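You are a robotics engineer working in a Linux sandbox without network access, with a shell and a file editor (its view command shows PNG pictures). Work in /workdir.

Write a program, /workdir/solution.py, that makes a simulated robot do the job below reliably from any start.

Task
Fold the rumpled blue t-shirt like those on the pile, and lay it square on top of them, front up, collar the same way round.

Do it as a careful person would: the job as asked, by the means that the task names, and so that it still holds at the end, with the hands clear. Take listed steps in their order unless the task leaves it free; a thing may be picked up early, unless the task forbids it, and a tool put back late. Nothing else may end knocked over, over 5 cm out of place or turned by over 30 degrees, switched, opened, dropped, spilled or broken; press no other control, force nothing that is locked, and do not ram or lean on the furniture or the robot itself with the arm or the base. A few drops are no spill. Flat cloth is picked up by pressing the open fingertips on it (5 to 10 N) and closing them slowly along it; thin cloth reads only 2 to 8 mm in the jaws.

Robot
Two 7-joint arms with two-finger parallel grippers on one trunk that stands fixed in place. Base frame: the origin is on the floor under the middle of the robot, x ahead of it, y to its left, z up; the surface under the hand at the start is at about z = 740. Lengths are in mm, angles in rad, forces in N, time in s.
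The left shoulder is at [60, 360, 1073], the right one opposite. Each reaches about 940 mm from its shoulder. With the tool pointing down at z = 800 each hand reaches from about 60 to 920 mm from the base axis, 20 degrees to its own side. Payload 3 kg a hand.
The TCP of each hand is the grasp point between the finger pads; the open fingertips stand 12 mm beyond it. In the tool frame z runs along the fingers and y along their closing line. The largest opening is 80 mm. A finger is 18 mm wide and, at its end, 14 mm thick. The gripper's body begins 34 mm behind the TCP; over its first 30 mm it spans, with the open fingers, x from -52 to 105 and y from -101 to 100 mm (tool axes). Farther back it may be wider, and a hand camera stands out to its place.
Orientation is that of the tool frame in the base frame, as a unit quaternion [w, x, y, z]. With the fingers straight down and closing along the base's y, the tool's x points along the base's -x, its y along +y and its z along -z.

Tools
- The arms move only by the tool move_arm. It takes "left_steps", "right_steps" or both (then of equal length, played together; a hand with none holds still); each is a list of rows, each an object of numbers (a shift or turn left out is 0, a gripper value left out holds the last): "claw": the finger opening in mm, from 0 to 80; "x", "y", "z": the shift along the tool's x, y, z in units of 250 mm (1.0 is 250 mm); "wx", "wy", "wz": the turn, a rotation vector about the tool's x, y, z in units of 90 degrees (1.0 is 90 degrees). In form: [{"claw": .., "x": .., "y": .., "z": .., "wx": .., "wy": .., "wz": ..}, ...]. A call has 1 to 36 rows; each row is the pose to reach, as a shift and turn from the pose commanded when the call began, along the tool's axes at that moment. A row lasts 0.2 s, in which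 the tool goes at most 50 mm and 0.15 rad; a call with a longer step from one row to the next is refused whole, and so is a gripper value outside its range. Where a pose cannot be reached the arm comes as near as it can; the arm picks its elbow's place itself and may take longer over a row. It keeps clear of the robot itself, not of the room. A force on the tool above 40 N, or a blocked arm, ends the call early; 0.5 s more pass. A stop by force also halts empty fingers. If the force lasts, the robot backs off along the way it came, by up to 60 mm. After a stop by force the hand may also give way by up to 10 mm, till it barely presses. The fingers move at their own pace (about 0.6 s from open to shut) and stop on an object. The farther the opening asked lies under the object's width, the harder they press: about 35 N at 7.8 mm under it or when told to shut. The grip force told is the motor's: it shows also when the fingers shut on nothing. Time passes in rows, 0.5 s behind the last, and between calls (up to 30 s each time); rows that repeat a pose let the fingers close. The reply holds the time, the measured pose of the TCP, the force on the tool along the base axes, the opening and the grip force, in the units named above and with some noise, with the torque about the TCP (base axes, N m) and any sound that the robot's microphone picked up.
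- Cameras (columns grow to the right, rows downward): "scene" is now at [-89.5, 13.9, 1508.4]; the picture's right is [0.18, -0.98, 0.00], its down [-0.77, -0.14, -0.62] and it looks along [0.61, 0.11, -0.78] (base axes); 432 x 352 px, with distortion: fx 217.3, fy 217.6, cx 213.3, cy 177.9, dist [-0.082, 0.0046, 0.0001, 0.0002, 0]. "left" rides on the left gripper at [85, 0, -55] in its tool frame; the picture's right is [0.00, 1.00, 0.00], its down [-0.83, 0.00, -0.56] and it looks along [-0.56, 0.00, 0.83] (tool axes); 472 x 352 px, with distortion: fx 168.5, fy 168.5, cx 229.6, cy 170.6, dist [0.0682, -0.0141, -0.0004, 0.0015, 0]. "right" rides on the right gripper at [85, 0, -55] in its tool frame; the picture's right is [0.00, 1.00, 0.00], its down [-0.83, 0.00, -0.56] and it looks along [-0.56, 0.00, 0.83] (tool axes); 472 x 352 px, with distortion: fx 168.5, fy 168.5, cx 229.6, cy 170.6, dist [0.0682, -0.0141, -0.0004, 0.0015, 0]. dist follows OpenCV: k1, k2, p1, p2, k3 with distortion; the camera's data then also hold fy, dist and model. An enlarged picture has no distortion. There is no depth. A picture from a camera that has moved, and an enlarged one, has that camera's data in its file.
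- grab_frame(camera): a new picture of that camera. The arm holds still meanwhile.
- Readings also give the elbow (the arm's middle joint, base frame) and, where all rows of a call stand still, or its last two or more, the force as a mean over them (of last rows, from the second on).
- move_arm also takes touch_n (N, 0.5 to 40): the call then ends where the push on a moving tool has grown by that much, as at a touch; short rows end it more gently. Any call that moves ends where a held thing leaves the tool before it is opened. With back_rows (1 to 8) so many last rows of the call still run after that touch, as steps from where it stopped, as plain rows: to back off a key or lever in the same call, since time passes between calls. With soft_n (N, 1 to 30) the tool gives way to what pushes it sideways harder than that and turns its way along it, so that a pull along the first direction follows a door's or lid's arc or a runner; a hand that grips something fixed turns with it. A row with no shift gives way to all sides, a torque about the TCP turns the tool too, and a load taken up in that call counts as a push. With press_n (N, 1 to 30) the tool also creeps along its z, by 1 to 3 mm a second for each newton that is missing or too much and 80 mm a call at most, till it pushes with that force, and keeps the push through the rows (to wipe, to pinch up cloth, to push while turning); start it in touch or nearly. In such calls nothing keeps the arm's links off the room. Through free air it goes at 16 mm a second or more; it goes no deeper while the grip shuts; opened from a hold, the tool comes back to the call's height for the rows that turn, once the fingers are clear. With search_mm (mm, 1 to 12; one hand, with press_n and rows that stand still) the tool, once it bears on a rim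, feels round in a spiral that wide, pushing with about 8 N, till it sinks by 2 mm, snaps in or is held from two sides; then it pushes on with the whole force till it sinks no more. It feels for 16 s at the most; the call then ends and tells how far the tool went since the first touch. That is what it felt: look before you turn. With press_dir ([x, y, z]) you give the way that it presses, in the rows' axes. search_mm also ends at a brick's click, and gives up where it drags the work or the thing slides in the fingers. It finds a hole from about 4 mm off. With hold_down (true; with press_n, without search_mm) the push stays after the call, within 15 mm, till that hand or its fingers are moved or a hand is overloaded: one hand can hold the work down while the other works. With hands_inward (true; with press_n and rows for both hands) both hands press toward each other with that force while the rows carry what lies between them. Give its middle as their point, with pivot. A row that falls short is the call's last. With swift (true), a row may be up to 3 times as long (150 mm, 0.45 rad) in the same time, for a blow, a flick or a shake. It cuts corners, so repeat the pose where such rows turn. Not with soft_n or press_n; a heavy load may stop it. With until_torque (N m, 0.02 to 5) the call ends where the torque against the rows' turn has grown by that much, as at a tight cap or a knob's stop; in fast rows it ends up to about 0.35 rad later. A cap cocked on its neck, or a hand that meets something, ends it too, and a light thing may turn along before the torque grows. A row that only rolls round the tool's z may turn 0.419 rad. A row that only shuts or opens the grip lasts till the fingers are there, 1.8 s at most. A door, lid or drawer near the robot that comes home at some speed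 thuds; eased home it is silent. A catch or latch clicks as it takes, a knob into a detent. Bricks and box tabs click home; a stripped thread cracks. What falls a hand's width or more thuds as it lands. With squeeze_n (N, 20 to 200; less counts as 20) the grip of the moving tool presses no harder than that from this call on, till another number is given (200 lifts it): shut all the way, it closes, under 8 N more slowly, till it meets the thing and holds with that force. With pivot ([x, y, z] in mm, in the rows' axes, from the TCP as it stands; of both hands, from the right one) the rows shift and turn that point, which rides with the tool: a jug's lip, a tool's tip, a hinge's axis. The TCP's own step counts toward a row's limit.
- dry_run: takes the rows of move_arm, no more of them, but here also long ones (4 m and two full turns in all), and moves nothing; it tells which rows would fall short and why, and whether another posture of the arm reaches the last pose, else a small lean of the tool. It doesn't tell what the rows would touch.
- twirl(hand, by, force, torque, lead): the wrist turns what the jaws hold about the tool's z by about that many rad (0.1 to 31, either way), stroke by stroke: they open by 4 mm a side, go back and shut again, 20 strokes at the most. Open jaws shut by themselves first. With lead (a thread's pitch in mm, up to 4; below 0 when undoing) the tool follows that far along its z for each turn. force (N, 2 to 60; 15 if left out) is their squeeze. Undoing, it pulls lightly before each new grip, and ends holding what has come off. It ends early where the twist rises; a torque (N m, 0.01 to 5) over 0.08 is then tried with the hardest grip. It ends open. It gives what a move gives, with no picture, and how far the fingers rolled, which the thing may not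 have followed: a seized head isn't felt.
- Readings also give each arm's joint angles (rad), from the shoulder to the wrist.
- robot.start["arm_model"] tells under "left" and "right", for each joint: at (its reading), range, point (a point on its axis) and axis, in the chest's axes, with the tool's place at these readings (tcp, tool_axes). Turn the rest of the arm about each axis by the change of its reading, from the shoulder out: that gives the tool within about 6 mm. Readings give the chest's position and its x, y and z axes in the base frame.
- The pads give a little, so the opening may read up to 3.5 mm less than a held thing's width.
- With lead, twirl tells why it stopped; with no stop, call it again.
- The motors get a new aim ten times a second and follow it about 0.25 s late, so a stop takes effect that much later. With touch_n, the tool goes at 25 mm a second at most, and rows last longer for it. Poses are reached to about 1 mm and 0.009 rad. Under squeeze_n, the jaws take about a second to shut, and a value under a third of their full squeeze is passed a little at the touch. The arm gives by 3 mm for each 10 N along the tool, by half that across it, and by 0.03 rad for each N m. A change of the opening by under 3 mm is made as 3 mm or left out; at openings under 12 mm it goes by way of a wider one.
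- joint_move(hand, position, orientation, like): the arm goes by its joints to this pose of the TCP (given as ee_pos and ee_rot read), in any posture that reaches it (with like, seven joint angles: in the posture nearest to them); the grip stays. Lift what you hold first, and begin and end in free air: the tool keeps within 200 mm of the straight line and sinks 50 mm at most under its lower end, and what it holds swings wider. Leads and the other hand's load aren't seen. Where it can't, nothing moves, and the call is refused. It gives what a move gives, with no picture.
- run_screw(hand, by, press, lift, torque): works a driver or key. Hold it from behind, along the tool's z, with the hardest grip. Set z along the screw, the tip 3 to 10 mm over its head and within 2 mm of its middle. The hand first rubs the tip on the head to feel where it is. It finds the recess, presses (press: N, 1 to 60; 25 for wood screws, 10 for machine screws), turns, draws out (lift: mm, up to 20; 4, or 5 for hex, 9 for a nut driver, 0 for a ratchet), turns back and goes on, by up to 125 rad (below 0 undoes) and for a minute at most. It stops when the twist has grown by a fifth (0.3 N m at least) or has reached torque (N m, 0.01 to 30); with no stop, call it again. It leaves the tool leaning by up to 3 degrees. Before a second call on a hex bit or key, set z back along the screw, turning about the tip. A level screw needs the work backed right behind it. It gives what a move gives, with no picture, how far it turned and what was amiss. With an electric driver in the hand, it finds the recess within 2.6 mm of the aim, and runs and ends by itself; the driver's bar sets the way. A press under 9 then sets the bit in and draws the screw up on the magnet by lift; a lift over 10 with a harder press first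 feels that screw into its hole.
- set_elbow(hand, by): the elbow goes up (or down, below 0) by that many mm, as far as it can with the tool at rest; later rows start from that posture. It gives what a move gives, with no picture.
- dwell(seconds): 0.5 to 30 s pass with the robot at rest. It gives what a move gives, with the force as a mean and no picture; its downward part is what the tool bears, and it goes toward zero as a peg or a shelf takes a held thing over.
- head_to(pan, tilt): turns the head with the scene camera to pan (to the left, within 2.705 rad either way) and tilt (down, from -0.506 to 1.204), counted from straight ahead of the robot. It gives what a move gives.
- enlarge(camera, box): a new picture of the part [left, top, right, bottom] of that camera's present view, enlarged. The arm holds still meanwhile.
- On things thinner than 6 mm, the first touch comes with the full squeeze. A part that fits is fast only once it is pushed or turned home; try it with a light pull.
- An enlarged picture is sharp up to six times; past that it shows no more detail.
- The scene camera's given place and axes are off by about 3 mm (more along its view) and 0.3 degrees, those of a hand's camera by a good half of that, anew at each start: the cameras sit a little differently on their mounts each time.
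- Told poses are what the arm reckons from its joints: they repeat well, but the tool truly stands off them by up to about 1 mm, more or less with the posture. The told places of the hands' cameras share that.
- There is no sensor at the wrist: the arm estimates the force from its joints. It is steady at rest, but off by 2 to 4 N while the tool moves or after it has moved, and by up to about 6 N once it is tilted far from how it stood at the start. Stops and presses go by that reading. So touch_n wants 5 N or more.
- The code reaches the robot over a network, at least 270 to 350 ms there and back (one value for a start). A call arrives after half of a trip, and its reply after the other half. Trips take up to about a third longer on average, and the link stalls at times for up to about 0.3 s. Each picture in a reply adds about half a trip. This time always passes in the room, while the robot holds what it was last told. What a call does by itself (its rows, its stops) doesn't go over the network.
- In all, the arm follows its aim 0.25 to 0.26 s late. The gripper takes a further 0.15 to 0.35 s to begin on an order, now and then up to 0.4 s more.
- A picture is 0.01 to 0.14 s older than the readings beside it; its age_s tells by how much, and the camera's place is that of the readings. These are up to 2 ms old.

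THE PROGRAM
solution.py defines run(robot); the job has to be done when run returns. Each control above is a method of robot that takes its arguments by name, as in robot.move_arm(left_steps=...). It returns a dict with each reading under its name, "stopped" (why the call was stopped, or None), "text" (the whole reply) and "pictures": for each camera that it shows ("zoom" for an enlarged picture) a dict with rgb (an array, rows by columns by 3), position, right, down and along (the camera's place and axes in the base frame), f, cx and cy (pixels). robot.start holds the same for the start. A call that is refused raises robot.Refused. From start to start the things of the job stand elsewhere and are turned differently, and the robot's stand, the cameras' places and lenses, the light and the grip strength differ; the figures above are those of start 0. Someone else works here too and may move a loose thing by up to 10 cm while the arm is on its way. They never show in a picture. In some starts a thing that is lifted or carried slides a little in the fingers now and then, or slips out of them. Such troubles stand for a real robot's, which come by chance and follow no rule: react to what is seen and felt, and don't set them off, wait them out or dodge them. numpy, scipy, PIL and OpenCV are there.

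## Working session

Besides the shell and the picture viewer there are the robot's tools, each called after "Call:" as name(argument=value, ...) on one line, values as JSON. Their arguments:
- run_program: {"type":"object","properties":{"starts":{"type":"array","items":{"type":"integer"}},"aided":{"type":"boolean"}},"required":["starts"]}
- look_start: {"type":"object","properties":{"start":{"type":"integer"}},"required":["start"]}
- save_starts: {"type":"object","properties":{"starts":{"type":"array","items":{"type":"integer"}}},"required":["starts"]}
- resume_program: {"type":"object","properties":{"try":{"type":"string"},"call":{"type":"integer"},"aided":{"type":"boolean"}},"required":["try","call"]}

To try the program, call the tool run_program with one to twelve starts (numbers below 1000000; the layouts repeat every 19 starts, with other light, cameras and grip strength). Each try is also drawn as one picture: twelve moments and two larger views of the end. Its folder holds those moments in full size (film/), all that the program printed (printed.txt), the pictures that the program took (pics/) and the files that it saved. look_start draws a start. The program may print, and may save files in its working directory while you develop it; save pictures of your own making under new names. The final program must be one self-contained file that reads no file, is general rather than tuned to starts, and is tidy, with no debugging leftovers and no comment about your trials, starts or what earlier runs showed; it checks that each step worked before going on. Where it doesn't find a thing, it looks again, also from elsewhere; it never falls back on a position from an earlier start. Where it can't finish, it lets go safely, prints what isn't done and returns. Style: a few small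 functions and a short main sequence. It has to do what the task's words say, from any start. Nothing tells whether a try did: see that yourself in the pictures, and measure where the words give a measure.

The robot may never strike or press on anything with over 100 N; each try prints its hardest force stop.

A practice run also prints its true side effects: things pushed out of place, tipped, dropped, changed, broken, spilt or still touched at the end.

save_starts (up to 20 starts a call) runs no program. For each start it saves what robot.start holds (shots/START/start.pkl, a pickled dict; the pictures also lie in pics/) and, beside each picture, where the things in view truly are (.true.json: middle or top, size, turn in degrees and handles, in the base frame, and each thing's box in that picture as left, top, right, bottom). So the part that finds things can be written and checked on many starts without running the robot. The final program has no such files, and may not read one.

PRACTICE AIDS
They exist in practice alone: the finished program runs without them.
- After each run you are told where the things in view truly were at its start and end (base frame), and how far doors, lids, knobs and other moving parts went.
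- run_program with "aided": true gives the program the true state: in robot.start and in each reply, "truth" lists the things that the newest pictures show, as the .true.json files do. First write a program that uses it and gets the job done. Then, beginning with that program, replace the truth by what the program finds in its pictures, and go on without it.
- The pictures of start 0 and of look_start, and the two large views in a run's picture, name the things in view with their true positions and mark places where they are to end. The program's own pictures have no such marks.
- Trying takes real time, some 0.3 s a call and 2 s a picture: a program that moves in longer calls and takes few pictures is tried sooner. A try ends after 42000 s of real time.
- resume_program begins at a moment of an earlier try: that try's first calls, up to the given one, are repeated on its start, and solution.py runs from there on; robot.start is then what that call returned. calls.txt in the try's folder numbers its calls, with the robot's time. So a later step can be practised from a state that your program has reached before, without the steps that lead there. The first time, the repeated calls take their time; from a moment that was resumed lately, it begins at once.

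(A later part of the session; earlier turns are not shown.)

Call:
run_program(starts=[246,247,248,249,250,251,252,253,254,258])

```text
start 246: the program ran to its end; ended at 271 s after 109 calls; force stops 0; side effects: none; picture: runs/084_start246/film.png
truly, at the start (base frame, mm): blue t-shirt middle [552.0, 22.0, 751.0], its own corners (two of the hem, then the upper outer ends) [[305.0, 251.0, 742.0], [310.0, -190.0, 741.0], [691.0, -236.0, 763.0], [696.0, 254.0, 741.0]], the middle of its top edge [710.0, 8.0, 742.0], 56% lying open; folded blue t-shirt middle [474.0, -434.0, 769.0], turned -89.0 degrees; folded blue t-shirt middle [491.0, -429.0, 749.0], turned -91.0 degrees
truly, at the end (base frame, mm): blue t-shirt middle [467.0, -436.0, 792.0], its own corners (two of the hem, then the upper outer ends) [[520.0, -406.0, 797.0], [554.0, -497.0, 781.0], [509.0, -463.0, 780.0], [537.0, -438.0, 783.0]], the middle of its top edge [662.0, -434.0, 779.0], 28% lying open; folded blue t-shirt middle [474.0, -434.0, 769.0], turned -89.0 degrees; folded blue t-shirt middle [491.0, -429.0, 749.0], turned -91.0 degrees
The shirt lies folded on the pile.

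start 247: the program ran to its end; ended at 260 s after 109 calls; force stops 0; side effects: none; picture: runs/084_start247/film.png
truly, at the start (base frame, mm): blue t-shirt middle [578.0, 75.0, 751.0], its own corners (two of the hem, then the upper outer ends) [[332.0, 305.0, 742.0], [336.0, -136.0, 741.0], [716.0, -184.0, 762.0], [722.0, 307.0, 741.0]], the middle of its top edge [736.0, 60.0, 742.0], 56% lying open; folded blue t-shirt middle [524.0, -384.0, 769.0], turned -89.0 degrees; folded blue t-shirt middle [541.0, -379.0, 749.0], turned -91.0 degrees
truly, at the end (base frame, mm): blue t-shirt middle [502.0, -382.0, 791.0], its own corners (two of the hem, then the upper outer ends) [[594.0, -345.0, 781.0], [573.0, -442.0, 792.0], [543.0, -463.0, 780.0], [570.0, -360.0, 780.0]], the middle of its top edge [697.0, -385.0, 781.0], 29% lying open; folded blue t-shirt middle [522.0, -389.0, 769.0], turned -90.0 degrees; folded blue t-shirt middle [541.0, -379.0, 749.0], turned -91.0 degrees
The shirt lies folded on the pile.

start 248: the program ran to its end; ended at 258 s after 105 calls; force stops 0; side effects: none; picture: runs/084_start248/film.png
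truly, at the start (base frame, mm): blue t-shirt middle [539.0, 136.0, 751.0], its own corners (two of the hem, then the upper outer ends) [[289.0, 362.0, 742.0], [300.0, -79.0, 741.0], [681.0, -120.0, 762.0], [679.0, 371.0, 741.0]], the middle of its top edge [697.0, 125.0, 742.0], 55% lying open; folded blue t-shirt middle [474.0, -334.0, 769.0], turned -89.0 degrees; folded blue t-shirt middle [491.0, -329.0, 749.0], turned -91.0 degrees
truly, at the end (base frame, mm): blue t-shirt middle [440.0, -336.0, 791.0], its own corners (two of the hem, then the upper outer ends) [[507.0, -276.0, 785.0], [518.0, -407.0, 799.0], [516.0, -348.0, 783.0], [503.0, -324.0, 780.0]], the middle of its top edge [628.0, -328.0, 781.0], 28% lying open; folded blue t-shirt middle [474.0, -334.0, 769.0], turned -89.0 degrees; folded blue t-shirt middle [491.0, -329.0, 749.0], turned -91.0 degrees
The shirt lies folded on the pile.

start 249: the program ran to its end; ended at 253 s after 108 calls; force stops 0; side effects: none; picture: runs/084_start249/film.png
truly, at the start (base frame, mm): blue t-shirt middle [676.0, 109.0, 751.0], its own corners (two of the hem, then the upper outer ends) [[416.0, 324.0, 742.0], [448.0, -116.0, 741.0], [830.0, -140.0, 763.0], [806.0, 350.0, 741.0]], the middle of its top edge [835.0, 105.0, 742.0], 56% lying open; folded blue t-shirt middle [574.0, -384.0, 769.0], turned -89.0 degrees; folded blue t-shirt middle [591.0, -379.0, 749.0], turned -91.0 degrees
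truly, at the end (base frame, mm): blue t-shirt middle [568.0, -383.0, 792.0], its own corners (two of the hem, then the upper outer ends) [[648.0, -342.0, 781.0], [659.0, -451.0, 786.0], [610.0, -427.0, 780.0], [603.0, -370.0, 780.0]], the middle of its top edge [759.0, -381.0, 778.0], 28% lying open; folded blue t-shirt middle [570.0, -378.0, 769.0], turned -87.0 degrees; folded blue t-shirt middle [591.0, -378.0, 749.0], turned -91.0 degrees
The shirt lies folded on the pile.

start 250: the program ran to its end; ended at 256 s after 106 calls; force stops 1, the hardest at 62 N; side effects: none; picture: runs/084_start250/film.png
truly, at the start (base frame, mm): blue t-shirt middle [563.0, 3.0, 751.0], its own corners (two of the hem, then the upper outer ends) [[337.0, 253.0, 742.0], [305.0, -188.0, 741.0], [681.0, -265.0, 763.0], [726.0, 223.0, 741.0]], the middle of its top edge [720.0, -23.0, 742.0], 56% lying open; folded blue t-shirt middle [474.0, -484.0, 769.0], turned -89.0 degrees; folded blue t-shirt middle [491.0, -479.0, 749.0], turned -91.0 degrees
truly, at the end (base frame, mm): blue t-shirt middle [463.0, -488.0, 792.0], its own corners (two of the hem, then the upper outer ends) [[533.0, -448.0, 781.0], [552.0, -556.0, 799.0], [514.0, -584.0, 780.0], [506.0, -463.0, 780.0]], the middle of its top edge [656.0, -488.0, 781.0], 29% lying open; folded blue t-shirt middle [473.0, -484.0, 769.0], turned -89.0 degrees; folded blue t-shirt middle [491.0, -479.0, 749.0], turned -91.0 degrees
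The shirt lies folded on the pile.

start 251: the program ran to its end; ended at 261 s after 106 calls; force stops 0; side effects: none; picture: runs/084_start251/film.png
truly, at the start (base frame, mm): blue t-shirt middle [568.0, 43.0, 751.0], its own corners (two of the hem, then the upper outer ends) [[292.0, 237.0, 742.0], [358.0, -200.0, 741.0], [741.0, -194.0, 763.0], [679.0, 293.0, 741.0]], the middle of its top edge [727.0, 51.0, 742.0], 56% lying open; folded blue t-shirt middle [474.0, -434.0, 769.0], turned -89.0 degrees; folded blue t-shirt middle [491.0, -429.0, 749.0], turned -91.0 degrees
truly, at the end (base frame, mm): blue t-shirt middle [460.0, -435.0, 792.0], its own corners (two of the hem, then the upper outer ends) [[507.0, -394.0, 784.0], [554.0, -479.0, 802.0], [521.0, -493.0, 780.0], [490.0, -436.0, 782.0]], the middle of its top edge [651.0, -434.0, 781.0], 27% lying open; folded blue t-shirt middle [474.0, -434.0, 769.0], turned -89.0 degrees; folded blue t-shirt middle [491.0, -429.0, 749.0], turned -91.0 degrees
The shirt lies folded on the pile.

start 252: the program ran to its end; ended at 265 s after 109 calls; force stops 0; side effects: none; picture: runs/084_start252/film.png
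truly, at the start (base frame, mm): blue t-shirt middle [536.0, 43.0, 751.0], its own corners (two of the hem, then the upper outer ends) [[287.0, 271.0, 742.0], [296.0, -171.0, 741.0], [677.0, -214.0, 763.0], [678.0, 277.0, 741.0]], the middle of its top edge [694.0, 31.0, 742.0], 56% lying open; folded blue t-shirt middle [474.0, -434.0, 769.0], turned -89.0 degrees; folded blue t-shirt middle [491.0, -429.0, 749.0], turned -91.0 degrees
truly, at the end (base frame, mm): blue t-shirt middle [455.0, -433.0, 791.0], its own corners (two of the hem, then the upper outer ends) [[520.0, -397.0, 790.0], [542.0, -505.0, 784.0], [515.0, -456.0, 780.0], [504.0, -420.0, 790.0]], the middle of its top edge [648.0, -421.0, 781.0], 29% lying open; folded blue t-shirt middle [471.0, -429.0, 769.0], turned -87.0 degrees; folded blue t-shirt middle [491.0, -429.0, 749.0], turned -91.0 degrees
The shirt lies folded on the pile.

start 253: the program ran to its end; ended at 263 s after 109 calls; force stops 0; side effects: none; picture: runs/084_start253/film.png
truly, at the start (base frame, mm): blue t-shirt middle [554.0, 107.0, 751.0], its own corners (two of the hem, then the upper outer ends) [[278.0, 300.0, 742.0], [345.0, -136.0, 741.0], [728.0, -129.0, 763.0], [664.0, 357.0, 741.0]], the middle of its top edge [713.0, 116.0, 742.0], 56% lying open; folded blue t-shirt middle [474.0, -384.0, 769.0], turned -89.0 degrees; folded blue t-shirt middle [491.0, -379.0, 749.0], turned -91.0 degrees
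truly, at the end (base frame, mm): blue t-shirt middle [456.0, -384.0, 792.0], its own corners (two of the hem, then the upper outer ends) [[512.0, -335.0, 781.0], [551.0, -466.0, 800.0], [508.0, -456.0, 780.0], [501.0, -344.0, 780.0]], the middle of its top edge [650.0, -388.0, 781.0], 29% lying open; folded blue t-shirt middle [472.0, -390.0, 769.0], turned -90.0 degrees; folded blue t-shirt middle [491.0, -379.0, 749.0], turned -91.0 degrees
The shirt lies folded on the pile.

start 254: the program ran to its end; ended at 260 s after 106 calls; force stops 0; side effects: none; picture: runs/084_start254/film.png
truly, at the start (base frame, mm): blue t-shirt middle [564.0, 41.0, 751.0], its own corners (two of the hem, then the upper outer ends) [[298.0, 248.0, 742.0], [342.0, -191.0, 741.0], [725.0, -204.0, 762.0], [686.0, 286.0, 741.0]], the middle of its top edge [723.0, 42.0, 742.0], 55% lying open; folded blue t-shirt middle [474.0, -434.0, 769.0], turned -89.0 degrees; folded blue t-shirt middle [491.0, -429.0, 749.0], turned -91.0 degrees
truly, at the end (base frame, mm): blue t-shirt middle [452.0, -434.0, 792.0], its own corners (two of the hem, then the upper outer ends) [[514.0, -393.0, 790.0], [546.0, -508.0, 796.0], [508.0, -502.0, 780.0], [513.0, -423.0, 780.0]], the middle of its top edge [643.0, -441.0, 781.0], 28% lying open; folded blue t-shirt middle [474.0, -434.0, 769.0], turned -89.0 degrees; folded blue t-shirt middle [491.0, -429.0, 749.0], turned -91.0 degrees
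The shirt lies folded on the pile.

start 258: the program ran to its end; ended at 256 s after 106 calls; force stops 1, the hardest at 62 N; side effects: none; picture: runs/084_start258/film.png
truly, at the start (base frame, mm): blue t-shirt middle [534.0, -46.0, 751.0], its own corners (two of the hem, then the upper outer ends) [[284.0, 180.0, 742.0], [296.0, -261.0, 741.0], [676.0, -304.0, 760.0], [674.0, 189.0, 741.0]], the middle of its top edge [692.0, -57.0, 742.0], 56% lying open; folded blue t-shirt middle [474.0, -484.0, 769.0], turned -89.0 degrees; folded blue t-shirt middle [491.0, -479.0, 749.0], turned -91.0 degrees
truly, at the end (base frame, mm): blue t-shirt middle [463.0, -485.0, 792.0], its own corners (two of the hem, then the upper outer ends) [[530.0, -470.0, 792.0], [538.0, -539.0, 786.0], [478.0, -512.0, 782.0], [523.0, -492.0, 780.0]], the middle of its top edge [662.0, -484.0, 778.0], 28% lying open; folded blue t-shirt middle [474.0, -484.0, 769.0], turned -89.0 degrees; folded blue t-shirt middle [491.0, -479.0, 749.0], turned -91.0 degrees
The shirt lies folded on the pile.
```

```bash
cd /workdir && python3 tmp/end47.py 084 tmp/out.png 246 247 248 249 250 251 252 253 254 258
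```

```text
(no output)
```

View /workdir/tmp/out.png

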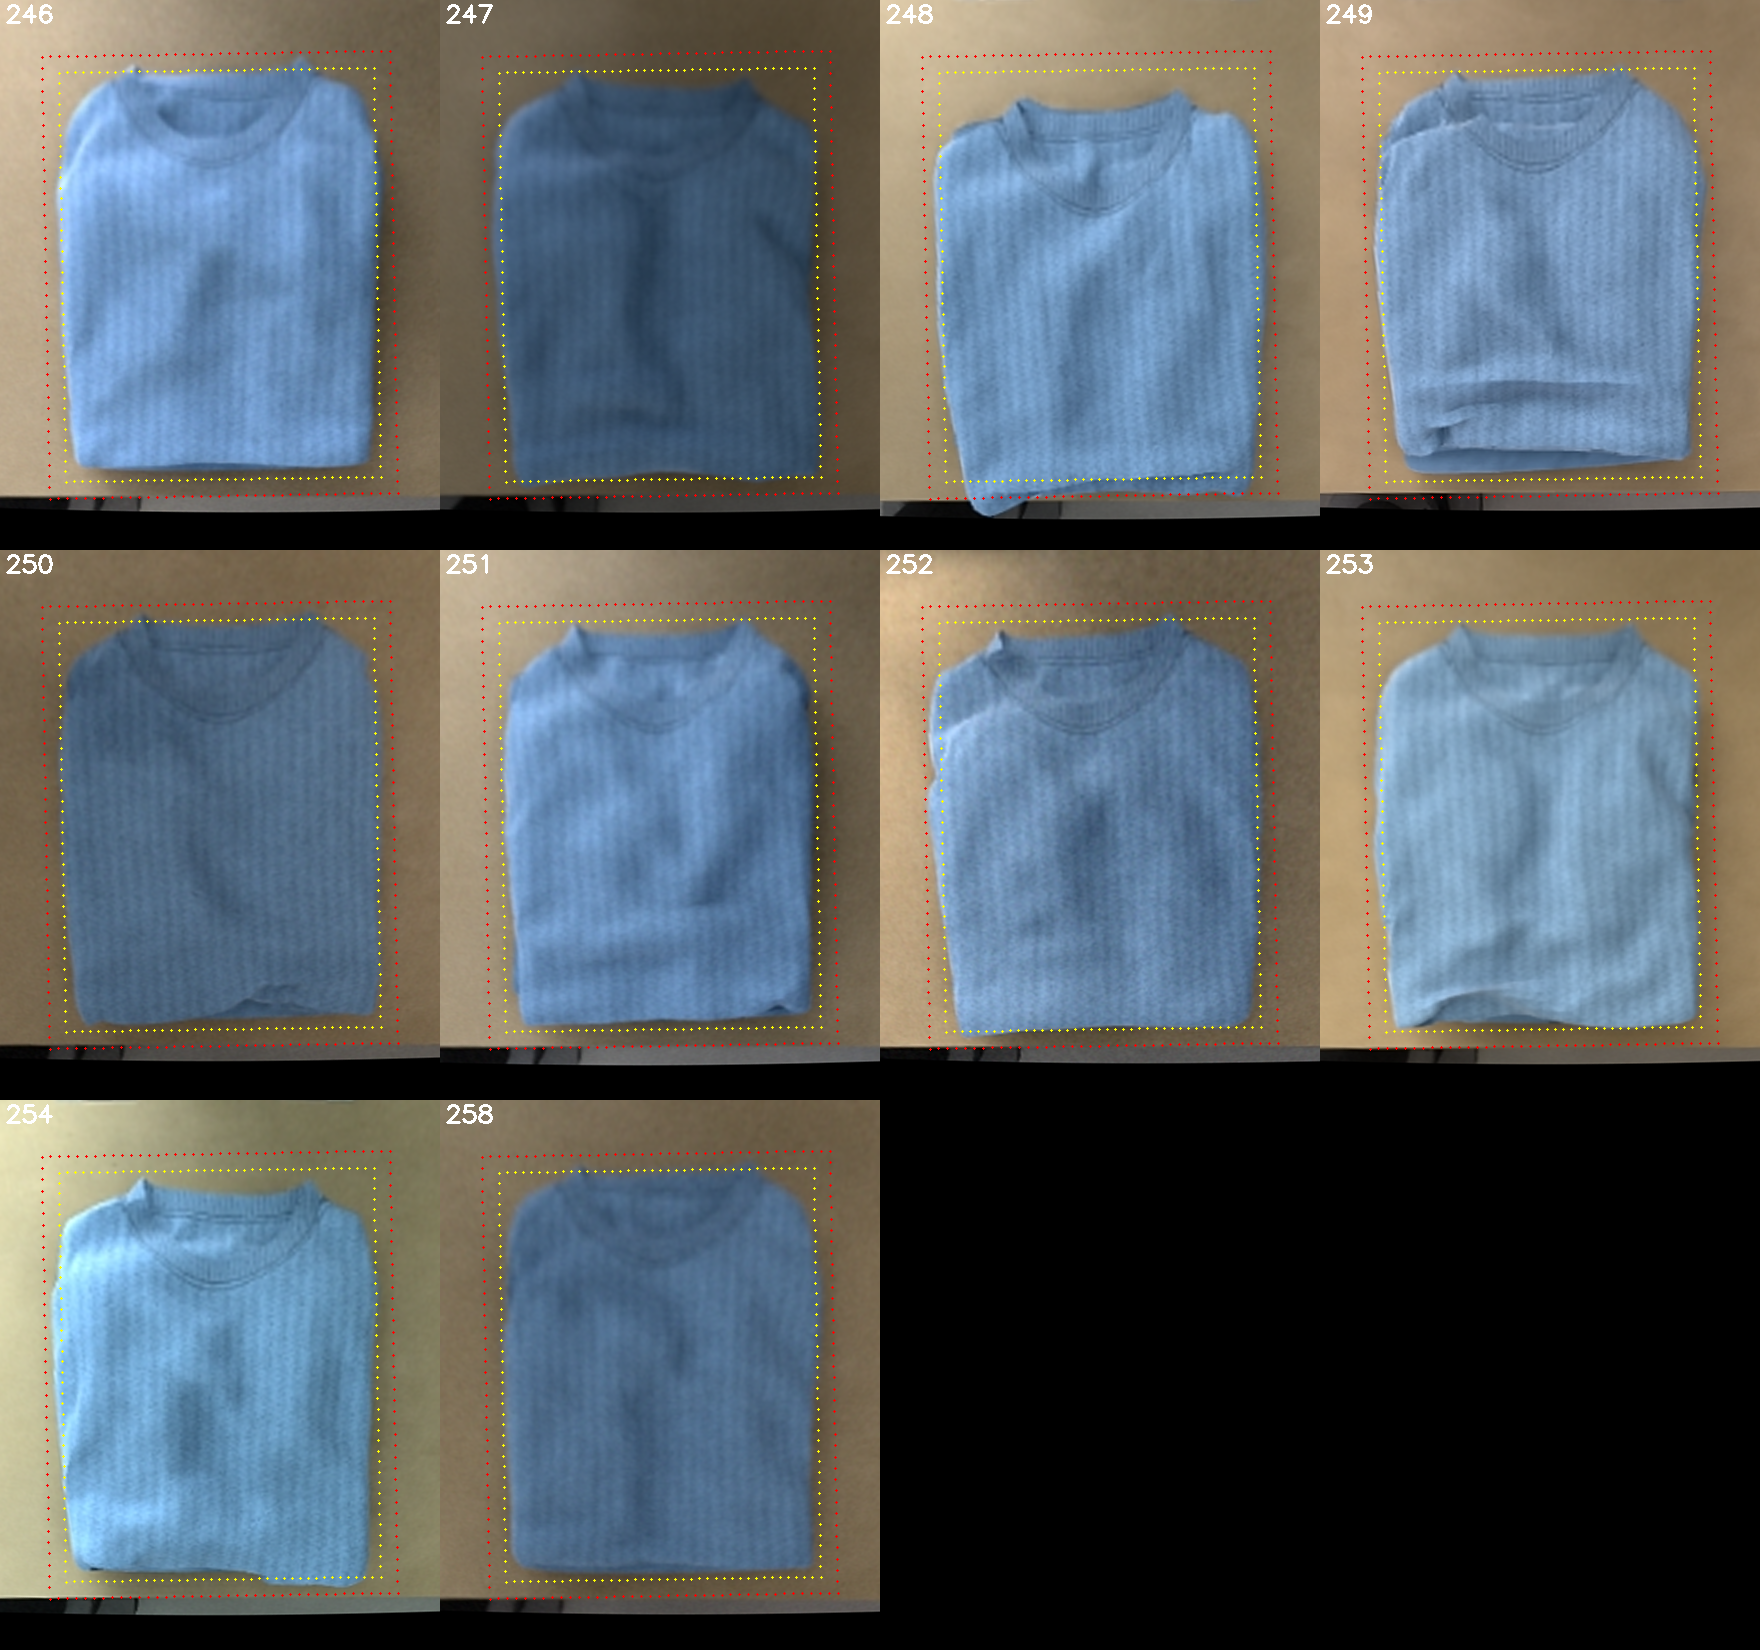

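```bash
cd /workdir; cmp solution.py ex/final_084.py && echo same; grep -n "open(\|imread\|truth\|#D" solution.py; for s in 250 258 251; do echo == $s; awk '{printf "%s:%s:%s ", $1,$2,substr($4,1,4)}' runs/084_start$s/calls.txt; echo; cat runs/084_start$s/printed.txt; done; grep -il "stop" runs/084_start250/* 2>/dev/null; ls runs/084_start250 runs/084_start250/film; cat runs/084_start248/printed.txt
```

```text
same
== 250
1:1.5:move 2:1.9:grab 3:3.7:move 4:4.0:grab 5:4.6:grab 6:7.6:move 7:7.9:grab 8:8.6:grab 9:10.7:move 10:14.4:move 11:15.3:move 12:17.1:move 13:18.2:move 14:24.5:move 15:29.3:move 16:29.6:grab 17:34.0:move 18:35.8:move 19:37.4:move 20:39.5:move 21:41.6:move 22:42.0:grab 23:42.7:grab 24:45.6:move 25:48.2:move 26:48.7:grab 27:49.5:grab 28:51.6:move 29:59.6:move 30:61.2:move 31:65.8:move 32:67.8:move 33:70.4:move 34:71.8:move 35:73.1:move 36:74.6:move 37:77.0:move 38:79.3:move 39:83.2:join 40:83.5:grab 41:84.0:grab 42:86.8:move 43:89.7:move 44:90.2:grab 45:90.8:grab 46:92.9:move 47:97.1:move 48:98.8:move 49:103.4:move 50:105.2:move 51:108.0:move 52:109.4:move 53:110.7:move 54:112.2:move 55:114.5:move 56:116.6:move 57:121.2:join 58:121.5:grab 59:122.2:grab 60:125.5:move 61:125.8:grab 62:130.6:move 63:131.1:grab 64:131.6:grab 65:134.5:move 66:138.8:move 67:140.4:move 68:145.9:move 69:149.2:move 70:155.1:move 71:160.6:move 72:162.3:move 73:165.2:move 74:166.5:move 75:168.7:move 76:171.2:move 77:175.9:move 78:178.0:move 79:178.3:grab 80:181.2:move 81:184.3:move 82:186.0:move 83:189.0:move 84:191.2:move 85:194.3:move 86:196.8:move 87:199.1:move 88:201.4:move 89:203.7:move 90:206.0:move 91:208.8:move 92:211.1:move 93:213.3:move 94:216.7:move 95:219.0:move 96:221.2:move 97:223.5:move 98:225.8:move 99:228.3:move 100:231.9:move 101:234.4:move 102:241.9:move 103:244.7:move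 104:252.0:move 105:255.6:move 106:256.0:grab 
The shirt lies folded on the pile.
== 258
1:2.0:move 2:2.4:grab 3:5.1:move 4:5.4:grab 5:5.9:grab 6:8.7:move 7:9.0:grab 8:9.6:grab 9:12.4:move 10:16.3:move 11:17.8:move 12:19.4:move 13:20.4:move 14:26.7:move 15:32.1:move 16:32.4:grab 17:37.4:move 18:40.0:move 19:41.4:move 20:43.5:move 21:45.6:move 22:46.0:grab 23:46.5:grab 24:49.2:move 25:51.8:move 26:52.1:grab 27:52.6:grab 28:54.7:move 29:58.3:move 30:60.0:move 31:64.4:move 32:66.0:move 33:68.7:move 34:69.9:move 35:71.1:move 36:72.6:move 37:74.9:move 38:77.2:move 39:81.0:join 40:81.3:grab 41:81.8:grab 42:84.7:move 43:87.5:move 44:87.8:grab 45:88.4:grab 46:90.6:move 47:94.8:move 48:96.4:move 49:101.0:move 50:102.7:move 51:105.3:move 52:106.5:move 53:107.7:move 54:109.2:move 55:111.4:move 56:113.5:move 57:117.9:join 58:118.2:grab 59:118.7:grab 60:121.8:move 61:122.1:grab 62:126.0:move 63:126.3:grab 64:126.8:grab 65:128.9:move 66:137.9:move 67:139.6:move 68:144.8:move 69:148.1:move 70:153.7:move 71:158.9:move 72:164.9:move 73:167.7:move 74:169.7:move 75:172.1:move 76:174.4:move 77:179.0:move 78:180.2:move 79:180.6:grab 80:183.4:move 81:186.4:move 82:188.1:move 83:191.1:move 84:192.9:move 85:195.9:move 86:198.3:move 87:200.6:move 88:202.8:move 89:205.0:move 90:207.0:move 91:209.1:move 92:211.1:move 93:213.1:move 94:215.9:move 95:218.0:move 96:220.8:move 97:222.9:move 98:225.1:move 99:228.1:move 100:231.5:move 101:234.1:move 102:240.9:move 103:244.3:move 104:250.9:move 105:255.1:move 106:255.4:grab 
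The shirt lies folded on the pile.
== 251
1:1.3:move 2:1.6:grab 3:3.5:move 4:3.9:grab 5:4.6:grab 6:7.5:move 7:7.9:grab 8:8.5:grab 9:10.6:move 10:14.6:move 11:16.3:move 12:17.3:move 13:23.7:move 14:28.4:move 15:28.7:grab 16:32.9:move 17:34.6:move 18:36.0:move 19:38.0:move 20:40.0:move 21:40.3:grab 22:40.9:grab 23:43.5:move 24:46.1:move 25:46.5:grab 26:47.1:grab 27:49.2:move 28:53.2:move 29:55.0:move 30:59.4:move 31:65.5:move 32:68.2:move 33:69.5:move 34:70.7:move 35:72.2:move 36:75.2:move 37:78.1:move 38:81.5:join 39:84.0:join 40:84.5:grab 41:85.0:grab 42:87.7:move 43:90.6:move 44:91.0:grab 45:91.5:grab 46:93.6:move 47:97.2:move 48:98.9:move 49:103.5:move 50:109.5:move 51:112.1:move 52:113.3:move 53:114.5:move 54:116.0:move 55:118.3:move 56:120.4:move 57:124.7:join 58:125.0:grab 59:125.5:grab 60:128.3:move 61:128.7:grab 62:132.6:move 63:133.0:grab 64:133.6:grab 65:135.7:move 66:144.8:move 67:146.4:move 68:151.6:move 69:154.8:move 70:160.3:move 71:165.5:move 72:171.6:move 73:174.4:move 74:175.6:move 75:177.8:move 76:180.1:move 77:184.5:move 78:186.5:move 79:186.9:grab 80:189.8:move 81:192.8:move 82:194.5:move 83:197.5:move 84:199.6:move 85:202.7:move 86:205.2:move 87:207.5:move 88:209.8:move 89:212.1:move 90:214.1:move 91:216.1:move 92:218.1:move 93:220.2:move 94:222.8:move 95:225.0:move 96:227.0:move 97:229.1:move 98:231.1:move 99:234.1:move 100:238.3:move 101:240.7:move 102:247.5:move 103:250.1:move 104:256.5:move 105:259.9:move 106:260.3:grab 
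The shirt lies folded on the pile.
runs/084_start250/film.png
runs/084_start250/solution.py
runs/084_start250:
calls.txt
film
film.png
pics
printed.txt
solution.py

runs/084_start250/film:
00_0s.png
01_14s.png
02_36s.png
03_48s.png
04_72s.png
05_90s.png
06_109s.png
07_134s.png
08_165s.png
09_186s.png
10_221s.png
11_256s.png
The shirt lies folded on the pile.
```

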